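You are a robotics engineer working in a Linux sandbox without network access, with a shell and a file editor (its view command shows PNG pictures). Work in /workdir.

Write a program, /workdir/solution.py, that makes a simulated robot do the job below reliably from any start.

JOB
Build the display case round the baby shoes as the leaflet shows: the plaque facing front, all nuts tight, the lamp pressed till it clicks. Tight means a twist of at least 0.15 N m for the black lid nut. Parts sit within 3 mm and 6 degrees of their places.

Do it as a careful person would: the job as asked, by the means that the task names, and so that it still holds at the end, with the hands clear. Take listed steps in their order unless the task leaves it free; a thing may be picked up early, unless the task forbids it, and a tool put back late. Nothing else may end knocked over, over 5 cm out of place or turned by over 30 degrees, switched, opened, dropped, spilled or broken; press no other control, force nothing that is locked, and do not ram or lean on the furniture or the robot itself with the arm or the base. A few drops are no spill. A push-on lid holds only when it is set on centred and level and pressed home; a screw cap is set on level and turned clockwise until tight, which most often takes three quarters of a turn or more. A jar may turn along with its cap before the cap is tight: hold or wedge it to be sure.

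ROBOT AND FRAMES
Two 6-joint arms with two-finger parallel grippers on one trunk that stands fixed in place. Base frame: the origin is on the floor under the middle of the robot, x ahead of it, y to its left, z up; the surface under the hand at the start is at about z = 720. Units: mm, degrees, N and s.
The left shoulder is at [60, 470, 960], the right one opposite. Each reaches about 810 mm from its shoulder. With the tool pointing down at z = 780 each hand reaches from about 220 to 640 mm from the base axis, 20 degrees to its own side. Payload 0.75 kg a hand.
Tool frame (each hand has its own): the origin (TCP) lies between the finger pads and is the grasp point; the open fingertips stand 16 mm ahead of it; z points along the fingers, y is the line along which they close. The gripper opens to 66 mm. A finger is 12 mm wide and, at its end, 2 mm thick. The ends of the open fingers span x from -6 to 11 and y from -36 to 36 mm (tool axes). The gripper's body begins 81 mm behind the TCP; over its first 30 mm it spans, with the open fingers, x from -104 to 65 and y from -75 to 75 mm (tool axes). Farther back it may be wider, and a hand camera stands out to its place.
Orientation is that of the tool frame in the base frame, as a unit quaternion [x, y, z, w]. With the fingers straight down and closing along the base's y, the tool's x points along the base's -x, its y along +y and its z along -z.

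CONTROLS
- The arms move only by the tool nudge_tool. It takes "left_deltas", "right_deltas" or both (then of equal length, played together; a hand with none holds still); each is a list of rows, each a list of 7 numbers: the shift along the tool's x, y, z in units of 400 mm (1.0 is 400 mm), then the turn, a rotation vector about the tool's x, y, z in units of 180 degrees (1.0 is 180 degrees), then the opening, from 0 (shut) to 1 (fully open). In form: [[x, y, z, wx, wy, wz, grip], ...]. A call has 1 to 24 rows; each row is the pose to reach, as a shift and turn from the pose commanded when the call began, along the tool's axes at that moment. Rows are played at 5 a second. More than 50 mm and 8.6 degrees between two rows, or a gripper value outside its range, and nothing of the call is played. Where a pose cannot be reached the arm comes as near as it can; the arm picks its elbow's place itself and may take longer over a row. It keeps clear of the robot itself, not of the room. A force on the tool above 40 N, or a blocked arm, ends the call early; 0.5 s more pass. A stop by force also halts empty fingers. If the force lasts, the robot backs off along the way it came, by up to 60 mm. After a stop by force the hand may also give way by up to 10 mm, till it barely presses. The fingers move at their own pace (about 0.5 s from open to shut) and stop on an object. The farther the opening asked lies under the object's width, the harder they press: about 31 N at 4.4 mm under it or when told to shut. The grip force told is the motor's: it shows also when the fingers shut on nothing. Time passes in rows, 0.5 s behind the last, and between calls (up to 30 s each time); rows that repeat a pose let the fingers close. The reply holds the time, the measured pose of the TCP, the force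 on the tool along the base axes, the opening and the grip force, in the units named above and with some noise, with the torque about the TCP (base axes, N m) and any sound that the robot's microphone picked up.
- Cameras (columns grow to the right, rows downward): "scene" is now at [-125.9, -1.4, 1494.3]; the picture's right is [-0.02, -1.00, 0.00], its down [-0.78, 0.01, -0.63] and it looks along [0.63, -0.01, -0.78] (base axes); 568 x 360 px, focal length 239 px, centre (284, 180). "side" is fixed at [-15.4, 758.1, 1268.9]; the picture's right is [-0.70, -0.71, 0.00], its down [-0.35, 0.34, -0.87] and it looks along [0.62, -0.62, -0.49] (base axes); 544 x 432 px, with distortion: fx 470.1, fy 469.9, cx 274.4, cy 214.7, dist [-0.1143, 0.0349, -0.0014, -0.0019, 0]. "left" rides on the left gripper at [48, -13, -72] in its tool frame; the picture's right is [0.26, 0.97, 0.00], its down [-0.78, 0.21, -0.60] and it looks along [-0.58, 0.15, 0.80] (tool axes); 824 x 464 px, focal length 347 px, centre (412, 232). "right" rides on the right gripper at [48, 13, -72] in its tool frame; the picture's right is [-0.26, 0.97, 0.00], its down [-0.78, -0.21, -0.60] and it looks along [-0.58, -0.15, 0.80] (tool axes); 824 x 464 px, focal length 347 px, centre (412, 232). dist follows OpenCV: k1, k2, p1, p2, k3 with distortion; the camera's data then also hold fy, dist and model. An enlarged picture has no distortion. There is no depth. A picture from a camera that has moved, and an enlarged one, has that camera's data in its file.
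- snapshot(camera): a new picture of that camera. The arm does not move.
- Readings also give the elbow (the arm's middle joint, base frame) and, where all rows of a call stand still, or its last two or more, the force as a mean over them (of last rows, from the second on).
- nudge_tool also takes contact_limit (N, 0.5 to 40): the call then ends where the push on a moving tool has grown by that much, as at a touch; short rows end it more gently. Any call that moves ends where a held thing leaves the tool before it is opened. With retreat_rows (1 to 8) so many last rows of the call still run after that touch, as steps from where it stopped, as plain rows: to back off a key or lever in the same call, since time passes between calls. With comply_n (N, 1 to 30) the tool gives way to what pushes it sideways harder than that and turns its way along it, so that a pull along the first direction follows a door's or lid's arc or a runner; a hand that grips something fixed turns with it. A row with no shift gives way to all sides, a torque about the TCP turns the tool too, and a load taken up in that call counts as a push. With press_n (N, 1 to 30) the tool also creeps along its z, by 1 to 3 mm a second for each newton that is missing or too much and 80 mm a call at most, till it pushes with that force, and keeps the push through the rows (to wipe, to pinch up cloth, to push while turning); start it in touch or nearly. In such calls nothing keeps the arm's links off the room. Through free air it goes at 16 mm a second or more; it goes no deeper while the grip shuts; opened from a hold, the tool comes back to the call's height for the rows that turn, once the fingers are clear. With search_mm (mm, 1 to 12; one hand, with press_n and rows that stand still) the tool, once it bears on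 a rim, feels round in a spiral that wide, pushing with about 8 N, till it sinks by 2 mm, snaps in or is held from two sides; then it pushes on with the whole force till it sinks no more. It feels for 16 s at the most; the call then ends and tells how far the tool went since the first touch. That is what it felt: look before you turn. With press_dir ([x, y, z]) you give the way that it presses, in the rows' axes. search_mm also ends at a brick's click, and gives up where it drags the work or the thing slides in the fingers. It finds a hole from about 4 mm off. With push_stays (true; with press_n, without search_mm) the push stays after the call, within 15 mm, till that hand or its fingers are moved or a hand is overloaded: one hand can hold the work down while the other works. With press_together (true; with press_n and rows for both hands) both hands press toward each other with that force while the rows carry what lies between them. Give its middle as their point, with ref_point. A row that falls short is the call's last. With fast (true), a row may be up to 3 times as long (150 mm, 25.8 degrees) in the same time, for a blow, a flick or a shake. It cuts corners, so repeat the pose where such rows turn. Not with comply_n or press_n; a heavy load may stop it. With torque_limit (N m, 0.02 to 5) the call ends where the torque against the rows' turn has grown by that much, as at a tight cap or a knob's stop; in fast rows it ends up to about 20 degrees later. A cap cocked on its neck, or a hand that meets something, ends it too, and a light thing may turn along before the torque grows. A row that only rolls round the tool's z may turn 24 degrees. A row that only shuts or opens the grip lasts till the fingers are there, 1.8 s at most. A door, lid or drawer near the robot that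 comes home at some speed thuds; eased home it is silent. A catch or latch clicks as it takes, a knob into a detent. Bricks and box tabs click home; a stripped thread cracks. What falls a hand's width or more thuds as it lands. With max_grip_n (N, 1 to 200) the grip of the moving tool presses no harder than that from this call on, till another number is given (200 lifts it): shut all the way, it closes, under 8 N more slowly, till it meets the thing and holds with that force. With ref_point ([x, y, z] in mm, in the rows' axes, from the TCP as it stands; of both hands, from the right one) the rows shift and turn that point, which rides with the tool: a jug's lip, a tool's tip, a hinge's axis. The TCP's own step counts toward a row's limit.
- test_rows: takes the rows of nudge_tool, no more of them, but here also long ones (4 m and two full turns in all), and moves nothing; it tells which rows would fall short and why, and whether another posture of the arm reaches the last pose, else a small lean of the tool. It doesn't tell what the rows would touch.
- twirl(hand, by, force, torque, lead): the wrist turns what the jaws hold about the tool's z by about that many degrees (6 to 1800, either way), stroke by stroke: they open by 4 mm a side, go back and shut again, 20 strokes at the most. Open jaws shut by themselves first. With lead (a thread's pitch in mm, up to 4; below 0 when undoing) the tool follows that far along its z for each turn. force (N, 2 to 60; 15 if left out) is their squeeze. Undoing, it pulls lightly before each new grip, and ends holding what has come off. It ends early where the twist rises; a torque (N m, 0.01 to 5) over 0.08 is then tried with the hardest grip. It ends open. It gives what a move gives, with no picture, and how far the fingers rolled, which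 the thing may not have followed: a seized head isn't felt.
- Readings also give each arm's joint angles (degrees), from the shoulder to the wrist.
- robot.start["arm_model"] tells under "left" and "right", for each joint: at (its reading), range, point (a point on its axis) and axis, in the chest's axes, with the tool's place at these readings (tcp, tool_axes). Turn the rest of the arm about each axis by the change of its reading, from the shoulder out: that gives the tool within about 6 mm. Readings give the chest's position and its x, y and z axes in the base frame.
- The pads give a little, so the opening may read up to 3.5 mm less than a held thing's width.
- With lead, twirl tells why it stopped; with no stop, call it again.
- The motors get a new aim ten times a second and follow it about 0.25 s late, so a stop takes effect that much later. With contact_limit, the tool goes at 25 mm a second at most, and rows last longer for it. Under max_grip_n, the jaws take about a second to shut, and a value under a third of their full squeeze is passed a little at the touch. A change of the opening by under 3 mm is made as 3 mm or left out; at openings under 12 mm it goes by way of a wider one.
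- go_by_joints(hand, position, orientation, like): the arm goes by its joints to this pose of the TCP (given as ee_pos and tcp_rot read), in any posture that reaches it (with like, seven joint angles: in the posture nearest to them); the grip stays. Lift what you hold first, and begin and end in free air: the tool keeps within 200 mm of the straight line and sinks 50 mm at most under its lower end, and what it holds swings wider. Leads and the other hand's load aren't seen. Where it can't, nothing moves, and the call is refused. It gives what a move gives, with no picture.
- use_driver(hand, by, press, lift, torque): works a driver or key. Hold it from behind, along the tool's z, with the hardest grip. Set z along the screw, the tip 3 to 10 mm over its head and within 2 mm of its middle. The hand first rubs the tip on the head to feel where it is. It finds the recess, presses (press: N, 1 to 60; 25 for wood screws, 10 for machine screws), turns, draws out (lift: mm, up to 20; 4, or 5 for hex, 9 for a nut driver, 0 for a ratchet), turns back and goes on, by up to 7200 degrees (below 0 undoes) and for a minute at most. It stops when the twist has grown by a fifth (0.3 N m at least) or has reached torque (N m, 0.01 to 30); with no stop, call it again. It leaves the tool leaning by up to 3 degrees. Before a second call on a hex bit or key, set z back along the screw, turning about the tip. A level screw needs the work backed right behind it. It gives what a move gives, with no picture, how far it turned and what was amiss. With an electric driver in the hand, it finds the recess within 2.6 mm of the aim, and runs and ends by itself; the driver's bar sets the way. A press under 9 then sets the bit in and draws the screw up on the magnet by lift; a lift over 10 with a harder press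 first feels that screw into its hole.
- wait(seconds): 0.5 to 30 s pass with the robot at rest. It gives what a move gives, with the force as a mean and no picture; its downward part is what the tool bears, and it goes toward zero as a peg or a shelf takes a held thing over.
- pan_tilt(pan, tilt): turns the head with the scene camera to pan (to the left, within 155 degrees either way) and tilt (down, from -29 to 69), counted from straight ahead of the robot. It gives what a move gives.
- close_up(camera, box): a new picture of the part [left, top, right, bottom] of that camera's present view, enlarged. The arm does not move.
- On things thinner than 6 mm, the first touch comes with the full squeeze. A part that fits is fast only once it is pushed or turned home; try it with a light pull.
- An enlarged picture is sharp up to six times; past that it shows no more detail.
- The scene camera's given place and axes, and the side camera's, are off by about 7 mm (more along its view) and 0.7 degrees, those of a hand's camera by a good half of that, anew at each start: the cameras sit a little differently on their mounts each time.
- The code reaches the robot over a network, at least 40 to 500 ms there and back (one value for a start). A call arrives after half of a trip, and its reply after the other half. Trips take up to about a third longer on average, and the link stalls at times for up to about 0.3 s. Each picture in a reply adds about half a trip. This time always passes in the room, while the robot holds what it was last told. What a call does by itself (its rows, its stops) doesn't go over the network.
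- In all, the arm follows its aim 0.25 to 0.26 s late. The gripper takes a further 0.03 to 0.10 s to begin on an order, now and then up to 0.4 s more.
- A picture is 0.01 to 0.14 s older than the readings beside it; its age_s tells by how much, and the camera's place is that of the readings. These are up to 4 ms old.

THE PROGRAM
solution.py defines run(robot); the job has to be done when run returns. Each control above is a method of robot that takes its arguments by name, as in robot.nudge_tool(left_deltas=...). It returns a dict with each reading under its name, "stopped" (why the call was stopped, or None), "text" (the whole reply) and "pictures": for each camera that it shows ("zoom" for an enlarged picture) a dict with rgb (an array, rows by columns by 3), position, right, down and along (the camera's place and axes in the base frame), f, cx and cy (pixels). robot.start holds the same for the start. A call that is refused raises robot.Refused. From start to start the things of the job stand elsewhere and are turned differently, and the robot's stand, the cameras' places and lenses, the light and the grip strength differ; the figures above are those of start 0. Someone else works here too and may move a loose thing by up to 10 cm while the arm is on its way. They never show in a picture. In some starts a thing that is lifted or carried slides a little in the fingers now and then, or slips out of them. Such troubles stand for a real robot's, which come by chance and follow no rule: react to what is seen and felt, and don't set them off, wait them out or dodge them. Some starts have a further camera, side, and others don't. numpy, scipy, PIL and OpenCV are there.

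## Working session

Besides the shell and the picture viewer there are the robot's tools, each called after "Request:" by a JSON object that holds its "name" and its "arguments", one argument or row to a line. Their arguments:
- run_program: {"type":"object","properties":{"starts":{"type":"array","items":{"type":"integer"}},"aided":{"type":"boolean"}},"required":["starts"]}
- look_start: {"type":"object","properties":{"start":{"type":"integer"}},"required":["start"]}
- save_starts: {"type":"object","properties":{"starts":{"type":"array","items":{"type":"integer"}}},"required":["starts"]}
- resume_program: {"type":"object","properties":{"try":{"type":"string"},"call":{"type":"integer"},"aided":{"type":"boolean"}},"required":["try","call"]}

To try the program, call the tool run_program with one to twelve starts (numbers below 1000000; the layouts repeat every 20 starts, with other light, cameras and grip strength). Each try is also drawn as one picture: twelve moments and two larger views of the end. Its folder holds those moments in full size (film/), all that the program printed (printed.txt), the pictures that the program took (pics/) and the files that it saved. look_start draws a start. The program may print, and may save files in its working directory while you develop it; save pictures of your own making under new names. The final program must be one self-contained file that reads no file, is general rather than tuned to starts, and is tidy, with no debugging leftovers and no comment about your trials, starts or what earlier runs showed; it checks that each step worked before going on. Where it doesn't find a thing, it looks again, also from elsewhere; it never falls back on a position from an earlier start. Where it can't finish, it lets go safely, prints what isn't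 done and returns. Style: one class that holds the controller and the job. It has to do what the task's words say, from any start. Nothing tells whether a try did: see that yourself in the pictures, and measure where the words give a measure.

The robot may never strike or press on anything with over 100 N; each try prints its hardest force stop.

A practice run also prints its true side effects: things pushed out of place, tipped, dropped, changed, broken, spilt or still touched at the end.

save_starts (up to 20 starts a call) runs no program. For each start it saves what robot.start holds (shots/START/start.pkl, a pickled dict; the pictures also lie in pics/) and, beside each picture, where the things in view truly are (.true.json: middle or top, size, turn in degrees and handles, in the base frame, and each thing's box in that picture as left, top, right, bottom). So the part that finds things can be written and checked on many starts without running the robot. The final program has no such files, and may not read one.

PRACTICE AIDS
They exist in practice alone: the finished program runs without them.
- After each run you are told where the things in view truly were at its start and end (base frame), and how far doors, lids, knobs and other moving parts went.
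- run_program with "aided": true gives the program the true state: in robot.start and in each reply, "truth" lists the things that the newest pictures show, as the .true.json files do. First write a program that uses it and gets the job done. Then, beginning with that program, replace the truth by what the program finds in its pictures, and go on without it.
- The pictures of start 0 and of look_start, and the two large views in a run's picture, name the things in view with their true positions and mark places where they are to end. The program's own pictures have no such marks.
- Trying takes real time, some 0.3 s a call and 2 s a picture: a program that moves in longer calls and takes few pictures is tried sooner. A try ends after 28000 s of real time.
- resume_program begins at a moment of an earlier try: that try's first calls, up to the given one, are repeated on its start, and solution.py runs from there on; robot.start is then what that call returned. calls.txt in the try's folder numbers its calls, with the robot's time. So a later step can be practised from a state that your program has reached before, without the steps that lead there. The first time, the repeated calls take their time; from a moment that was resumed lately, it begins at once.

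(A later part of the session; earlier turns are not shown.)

View /tmp/a.png

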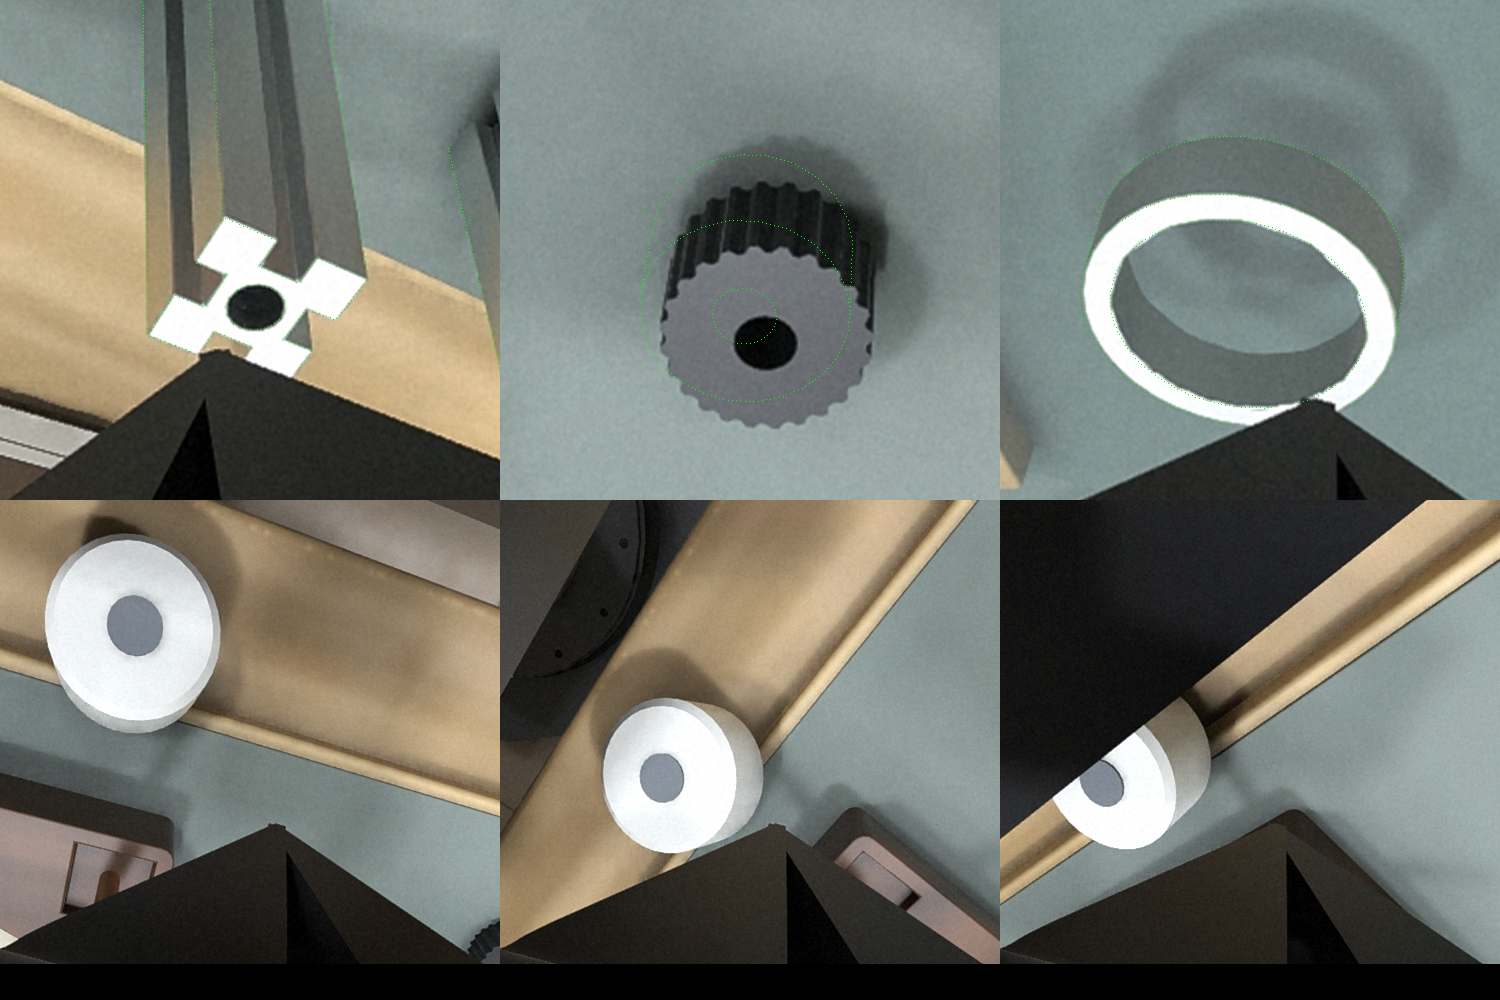

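```bash
cd /workdir && ls -la . src runs && cat src/a_geom.py src/b_edges.py src/c_arm.py
```

```text
.:
total 116
drwxr-xr-x  7 agent agent 4096 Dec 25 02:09 .
drwxr-xr-x 22 root  root  4096 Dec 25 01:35 ..
-rw-r--r--  1 agent agent 4463 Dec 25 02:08 E.pkl
-rw-r--r--  1 agent agent 1942 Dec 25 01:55 dev.py
-rw-r--r--  1 agent agent 2121 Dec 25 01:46 exp_common.py
-rw-r--r--  1 agent agent 1245 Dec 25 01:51 kin.py
-rw-r--r--  1 agent agent 4684 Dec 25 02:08 lib.py
-rw-r--r--  1 agent agent 2477 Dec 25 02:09 m0.py
-rw-r--r--  1 agent agent  687 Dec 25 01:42 mont.py
drwxr-xr-x  2 agent agent 4096 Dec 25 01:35 pics
drwxr-xr-x 11 agent agent 4096 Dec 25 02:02 runs
drwxr-xr-x 22 agent agent 4096 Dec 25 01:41 shots
-rw-r--r--  1 agent agent 5446 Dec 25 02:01 solution.py
drwxr-xr-x  2 agent agent 4096 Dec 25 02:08 src
drwxr-xr-x  3 agent agent 4096 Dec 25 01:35 start0
-rw-r--r--  1 agent agent  860 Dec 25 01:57 t1.py
-rw-r--r--  1 agent agent 2224 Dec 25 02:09 t10.py
-rw-r--r--  1 agent agent  589 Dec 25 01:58 t2.py
-rw-r--r--  1 agent agent 1075 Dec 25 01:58 t3.py
-rw-r--r--  1 agent agent 2360 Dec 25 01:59 t4.py
-rw-r--r--  1 agent agent 1950 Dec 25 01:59 t5.py
-rw-r--r--  1 agent agent  397 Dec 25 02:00 t6.py
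-rw-r--r--  1 agent agent 2418 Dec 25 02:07 t7.py
-rw-r--r--  1 agent agent 1505 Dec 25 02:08 t8.py
-rw-r--r--  1 agent agent  597 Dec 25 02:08 t9.py

runs:
total 44
drwxr-xr-x 11 agent agent 4096 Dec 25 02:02 .
drwxr-xr-x  7 agent agent 4096 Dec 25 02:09 ..
drwxr-xr-x  4 agent agent 4096 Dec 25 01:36 001_start0
drwxr-xr-x  4 agent agent 4096 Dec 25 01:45 003_start0
drwxr-xr-x  4 agent agent 4096 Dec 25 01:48 004_start17
drwxr-xr-x  4 agent agent 4096 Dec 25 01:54 005_start11
drwxr-xr-x  4 agent agent 4096 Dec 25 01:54 005_start15
drwxr-xr-x  4 agent agent 4096 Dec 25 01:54 005_start17
drwxr-xr-x  4 agent agent 4096 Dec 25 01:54 005_start6
drwxr-xr-x  4 agent agent 4096 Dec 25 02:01 006_start17
drwxr-xr-x  4 agent agent 4096 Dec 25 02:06 007_start17

src:
total 28
drwxr-xr-x 2 agent agent  4096 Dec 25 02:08 .
drwxr-xr-x 7 agent agent  4096 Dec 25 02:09 ..
-rw-r--r-- 1 agent agent  1425 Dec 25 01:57 a_geom.py
-rw-r--r-- 1 agent agent 11149 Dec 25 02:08 b_edges.py
-rw-r--r-- 1 agent agent  1939 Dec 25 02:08 c_arm.py
import numpy as np
import cv2
from types import SimpleNamespace as Record
from scipy.spatial.transform import Rotation

X, Y, Z = np.eye(3)
DEG = np.pi / 180


# ---------------------------------------------------------------- frames

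def frame(position=(0, 0, 0), turn=None):
    """A 4x4 pose from a position and a rotation matrix or rotation vector."""
    pose = np.eye(4)
    pose[:3, 3] = position
    if turn is not None:
        turn = np.asarray(turn, float)
        pose[:3, :3] = turn if turn.ndim == 2 else cv2.Rodrigues(turn)[0]
    return pose


def shift(x=0.0, y=0.0, z=0.0):
    return frame((x, y, z))


def spin(axis, degrees):
    return frame(turn=np.asarray(axis) * degrees * DEG)


def inverse(pose):
    back = pose[:3, :3].T
    return frame(-back @ pose[:3, 3], back)


def apply(pose, points):
    return np.asarray(points, float) @ pose[:3, :3].T + pose[:3, 3]


def nudged(pose, step):
    """The pose shifted by step[:3] (mm) and turned by step[3:] (degrees) in its own axes."""
    return pose @ frame(step[:3], np.asarray(step[3:]) * DEG)


def step_between(a, b):
    """The step with which nudged() leads from pose a to pose b."""
    change = inverse(a) @ b
    return np.r_[change[:3, 3], Rotation.from_matrix(change[:3, :3]).as_rotvec() / DEG]


def unit(vector):
    vector = np.asarray(vector, float)
    return vector / np.maximum(np.linalg.norm(vector, axis=-1, keepdims=True), 1e-9)


# ---------------------------------------------------------------- edge models

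# How a thing's colour differs from its surroundings; ANY where that is not known.
ANY, BRIGHT, DARK = np.zeros(3), np.ones(3) / 3 ** 0.5, -np.ones(3) / 3 ** 0.5
REDDISH, YELLOWISH = np.array([1.2, -1.2, 0.0]), np.array([0.8, 0.4, -1.2])
SHARP, SMOOTH, ALWAYS = range(3)


def edges(starts, ends, face_a, face_b, tone=ANY, kind=SHARP, crease=BRIGHT, weight=1.0):
    """Rows of: start, end, the two faces' normals, outline tone, tone of face a against b, kind, weight."""
    columns = [np.broadcast_to(np.asarray(c, float), (len(starts), 3))
               for c in (starts, ends, face_a, face_b, tone, crease)]
    return np.hstack(columns + [np.tile([kind, weight], (len(starts), 1))])


def rectangle(length, width, x=0.0, y=0.0):
    return np.array([[1, 1], [-1, 1], [-1, -1], [1, -1]]) * [length / 2, width / 2] + [x, y]


def circle(radius, x=0.0, y=0.0, sides=24):
    angles = np.arange(sides) * 2 * np.pi / sides
    return np.c_[np.cos(angles), np.sin(angles)] * radius + [x, y]


def loop(outline, z):
    """The corners of an anticlockwise outline, the corners after them, and the sides' outward normals."""
    corners = np.c_[outline, np.full(len(outline), float(z))]
    following = np.roll(corners, -1, 0)
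    return corners, following, unit(np.cross(following - corners, Z))


def prism(outline, low, high, tone=ANY, clear=False, weight=1.0):
    top, top_next, normals = loop(outline, high)
    foot, foot_next, _ = loop(outline, low)
    kind = ALWAYS if clear else SHARP
    upright = SMOOTH if len(outline) > 16 else kind
    return np.vstack([edges(top, top_next, Z, normals, tone, kind, ANY if clear else BRIGHT, weight),
                      edges(foot, foot_next, -Z, normals, tone, kind, ANY, weight),
                      edges(foot, top, normals, np.roll(normals, 1, 0), tone, upright, ANY, weight)])


def rim(outline, z, tone=ANY, weight=1.0):
    """The upper edge of a hole or recess."""
    corners, following, normals = loop(outline, z)
    return edges(corners, following, Z, -normals, tone, weight=weight)


def patch(outline, z, tone, weight=1.0):
    """The border of a flat patch of colour."""
    corners, following, normals = loop(outline, z)
    return edges(corners, following, Z, -normals, tone, ALWAYS, -tone, weight) * np.r_[np.ones(15), -np.ones(3), 1, 1]


def block(size, x=0.0, y=0.0, low=0.0):
    """A box that stands on the height low: its frame and half sizes."""
    return shift(x, y, low + size[2] / 2), np.array(size, float) / 2


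def hidden(eye, points, boxes):
    """Which points the boxes hide from the eye."""
    covered = np.zeros(len(points), bool)
    rays = points - eye
    rays = rays - 0.8 * unit(rays)
    for pose, half in boxes:
        origin = (eye - pose[:3, 3]) @ pose[:3, :3]
        local = rays @ pose[:3, :3]
        local[np.abs(local) < 1e-9] = 1e-9
        first, second = (-half - origin) / local, (half - origin) / local
        enter, leave = np.minimum(first, second).max(1), np.maximum(first, second).min(1)
        covered |= (enter < leave) & (enter < 1) & (leave > 0)
    return covered


def project(view, points):
    """Pixels of points given in the camera's frame."""
    return points[..., :2] / np.maximum(points[..., 2:], 1.0) * view.f + view.centre


def visible_samples(view, model, pose, boxes, spacing):
    """Points along the model's visible edges; pose and boxes are given in the camera's frame."""
    eye = inverse(pose)[:3, 3]
    middle = (model[:, :3] + model[:, 3:6]) / 2
    front_a = np.sum(unit(eye - middle) * model[:, 6:9], 1) > 0
    front_b = np.sum(unit(eye - middle) * model[:, 9:12], 1) > 0
    kind = model[:, 18]
    shown = (kind == ALWAYS) | (front_a != front_b) | (front_a & (kind == SHARP))
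    model, crease = model[shown], (front_a & front_b)[shown]
    ends = apply(pose, model[:, :6].reshape(-1, 2, 3))
    length = np.linalg.norm(np.diff(project(view, ends), axis=1)[:, 0], axis=1)
    length = np.where(ends[..., 2].min(1) < 10, 800, np.minimum(length, 3000))
    counts = np.maximum(np.round(length / spacing), length > 2).astype(int)
    index = np.repeat(np.arange(len(model)), counts)
    along = (np.arange(len(index)) - np.repeat(np.cumsum(counts) - counts, counts) + 0.5) / counts[index]
    rows, crease = model[index], crease[index, None]
    direction = unit(rows[:, 3:6] - rows[:, :3])
    points = rows[:, :3] + (rows[:, 3:6] - rows[:, :3]) * along[:, None]
    seen = apply(pose, points)
    pixels = project(view, seen)
    tangents = unit(project(view, apply(pose, points + 0.1 * direction)) - pixels)
    normals = tangents[:, ::-1] * [-1, 1]
    within_a = np.cross(direction, rows[:, 6:9])
    within_a *= -np.sign(np.sum(within_a * rows[:, 9:12], 1, keepdims=True))
    inward = np.where(crease & within_a.any(1, keepdims=True), within_a, -unit(rows[:, 6:9] + rows[:, 9:12]))
    normals *= np.sign(np.sum((project(view, apply(pose, points + 0.1 * inward)) - pixels) * normals, 1, keepdims=True))
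    height, width = view.image.shape[:2]
    keep = (seen[:, 2] > 10) & np.all((pixels > 3) & (pixels < [width - 4, height - 4]), 1)
    keep[keep] = ~hidden(np.zeros(3), seen[keep], boxes)
    if view.mask is not None:
        keep[keep] = ~view.mask[pixels[keep, 1].astype(int), pixels[keep, 0].astype(int)]
    share = np.minimum(length[index] / counts[index] / spacing, 1.0)
    return Record(points=points[keep], pixels=pixels[keep], normals=normals[keep], row=np.flatnonzero(shown)[index][keep],
                  tones=np.where(crease, rows[:, 15:18], rows[:, 12:15])[keep], weights=(rows[:, 19] * share)[keep],
                  span=np.minimum(length[index] / counts[index], spacing)[keep])


def edge_candidates(view, samples, reach, faint, keep=4):
    """For each sample the offsets along its normal of the nearby picture edges, and their worth (0 to 1)."""
    stride = 1.0 if reach > 12 else 0.5
    offsets = np.arange(-reach - 2, reach + 2.01, stride)
    tangents = samples.normals[:, ::-1] * [-1, 1] * samples.span[:, None]
    profile = 0.0
    for along in (-0.4, -0.2, 0.0, 0.2, 0.4):
        grid = (samples.pixels + along * tangents)[:, None] + samples.normals[:, None] * offsets[None, :, None]
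        profile = profile + cv2.remap(view.image, grid.astype(np.float32), None, cv2.INTER_LINEAR,
                                      borderMode=cv2.BORDER_REPLICATE).astype(np.float32) / 5
    profile = cv2.GaussianBlur(profile, (0, 1), max(0.7, reach / 25) / stride)
    slope = np.gradient(profile, stride, axis=1)
    signed = np.einsum('ijk,ik->ij', slope, samples.tones)
    strength = np.where(samples.tones.any(1)[:, None], signed, np.linalg.norm(slope, axis=2))
    before, here, after = strength[:, :-2], strength[:, 1:-1], strength[:, 2:]
    peaks = np.where((here > before) & (here >= after), np.maximum(here, 0), 0)
    best = np.argsort(-peaks, 1)[:, :keep]
    before, here, after, peaks = (np.take_along_axis(a, best, 1) for a in (before, here, after, peaks))
    refined = np.clip(0.5 * (before - after) / np.minimum(before - 2 * here + after, -1e-6), -0.5, 0.5)
    worth = peaks ** 2 / (peaks ** 2 + faint ** 2)
    return offsets[1:-1][best] + refined * stride, worth * np.sqrt(peaks / np.maximum(peaks[:, :1], 1e-6))


def fit_edges(terms, place, count, start=None, spacing=9.0, tries=1500, noise=0.6):
    """Finds the parameters that lay edge models onto pictures.

    terms: records of view, model, boxes (in the camera's frame) and faint (the least contrast).
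    place(x): each term's pose in its camera's frame; x has the prior N(0, 1).
    """
    x = np.zeros(count) if start is None else np.array(start, float)
    spread = np.eye(count) * (1.0 if start is None else 0.01)
    random = np.random.default_rng(0)
    result = None
    for stage in range(6):
        poses = place(x)
        moved = [place(x + 1e-3 * axis) for axis in np.eye(count)]
        found = []
        for k, term in enumerate(terms):
            samples = visible_samples(term.view, term.model, poses[k], term.boxes, spacing)
            if len(samples.points) == 0:
                continue
            slopes = np.stack([np.sum((project(term.view, apply(other[k], samples.points)) - samples.pixels)
                                      * samples.normals, 1) * 1e3 for other in moved], 1)
            sigma = np.sqrt(np.percentile(np.sum(slopes @ spread * slopes, 1), 75))
            reach = float(np.clip(np.ceil(2.5 * sigma), 4, 90))
            found.append((slopes, *edge_candidates(term.view, samples, reach, term.faint, 4 if reach < 20 else 8),
                          samples.weights, np.full(len(slopes), k), np.full(len(slopes), reach), samples))
        if not found:
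            return Record(x=x, spread=np.eye(count), match=np.zeros(len(terms)), support=np.zeros(len(terms)), found=[])
        slopes, weights, owner, reach = (np.concatenate([f[i] for f in found]) for i in (0, 3, 4, 5))
        offsets, worth = (np.vstack([np.pad(f[i], ((0, 0), (0, 8 - f[i].shape[1]))) for f in found]) for i in (1, 2))

        def agreement(steps, width, some=slice(None)):
            gaps = (steps @ slopes[some].T)[..., None] - offsets[some]
            return worth[some] * np.exp(-0.5 * (gaps / width) ** 2)

        def merit(steps, width, some=slice(None)):
            near = agreement(steps.astype(np.float32), np.float32(width), some).max(-1)
            return near @ weights[some] * (weights.sum() / weights[some].sum()) - 0.5 * np.sum((x + steps) ** 2, -1)

        def settle(step, width, last):
            while True:
                for _ in range(3):
                    near = agreement(step, width)
                    near = near / (near.sum(1, keepdims=True) + 0.15) * weights[:, None] / max(width, noise) ** 2
                    information = slopes.T * near.sum(1) @ slopes + np.eye(count)
                    step = np.linalg.solve(information, slopes.T @ np.sum(near * offsets, 1) - x)
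                if width <= last:
                    return step, information
                width = max(last, width * 0.6)

        widest = reach.max()
        last = max(0.7, widest / 20)
        seeds = np.zeros((1, count))
        if widest > 5:
            draws = random.multivariate_normal(np.zeros(count), spread, tries)
            some = random.permutation(len(slopes))[:120]
            seeds = np.vstack([seeds, draws[np.argsort(-merit(draws, widest / 7, some))[:8]]])
        settled = [settle(seed, max(widest / 6, 1.2), last) for seed in seeds]
        step, information = max(settled, key=lambda s: merit(s[0], last * 1.3))
        near = agreement(step, 1.0).max(1) * weights
        support = np.bincount(owner, near, len(terms))
        x = x + step
        result = Record(x=x, spread=np.linalg.inv(information), support=support, found=found, step=step,
                        match=support / np.maximum(np.bincount(owner, weights, len(terms)), 1e-6))
        if widest <= 5 and np.percentile(np.abs(slopes @ step), 90) < 1.0:
            break
        spread = spread / 12 + result.spread if widest > 14 else result.spread
    return result


# ---------------------------------------------------------------- arm kinematics

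UPPER_ARM, FOREARM, WRIST_TO_TCP = np.array([60.0, 0.0, 300.0]), 300.0, 199.7
LINKS = [shift(), shift(), frame(UPPER_ARM), shift(z=200), shift(z=FOREARM - 200), shift(z=70)]
JOINT_AXES = [Z, Y, Y, Z, Y, Z]
# How far each joint's seat, and last the camera's, may lie from its drawing (mm and degrees).
SEAT_ERRORS = np.array([[12, 12, 6, 0.4, 0.4, 2.5], [1, 1, 1, 0.2, 1.2, 0.2], [0.6, 0.6, 1, 0.2, 1.2, 0.2],
                        [0.7, 0.7, 0.7, 0.2, 0.3, 3.0], [0.7, 0.7, 0.7, 0.2, 2.5, 0.2], [0.7, 0.7, 0.5, 0.2, 0.2, 3.5],
                        [3, 3, 3, 0.35, 0.35, 0.35]])


def forward(shoulder, joints, errors=None):
    """The tool's pose at these joint angles (degrees); errors are in units of SEAT_ERRORS."""
    pose = frame(shoulder)
    for k in range(6):
        pose = pose @ LINKS[k]
        if errors is not None:
            pose = nudged(pose, errors[6 * k:6 * k + 6] * SEAT_ERRORS[k])
        pose = pose @ spin(JOINT_AXES[k], joints[k])
    return pose @ shift(z=WRIST_TO_TCP - 70)


def backward(shoulder, pose):
    """The joint angles, elbow up, for a tool pose; beyond reach the arm is stretched towards it."""
    wrist = pose[:3, 3] - pose[:3, 2] * WRIST_TO_TCP - shoulder
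    upper, crank = np.linalg.norm(UPPER_ARM), np.arctan2(UPPER_ARM[0], UPPER_ARM[2])
    bend = np.arccos(np.clip((wrist @ wrist - upper ** 2 - FOREARM ** 2) / (2 * upper * FOREARM), -1, 1))
    heading = np.arctan2(wrist[1], wrist[0])
    lean = np.arctan2(np.hypot(*wrist[:2]), wrist[2]) - np.arctan2(FOREARM * np.sin(bend), upper + FOREARM * np.cos(bend))
    rest = (spin(Z, heading / DEG) @ spin(Y, (lean + bend) / DEG))[:3, :3].T @ pose[:3, :3]
    return np.array([heading, lean - crank, bend + crank, np.arctan2(rest[1, 2], rest[0, 2]),
                     np.arccos(np.clip(rest[2, 2], -1, 1)), np.arctan2(rest[2, 1], -rest[2, 0])]) / DEG
```

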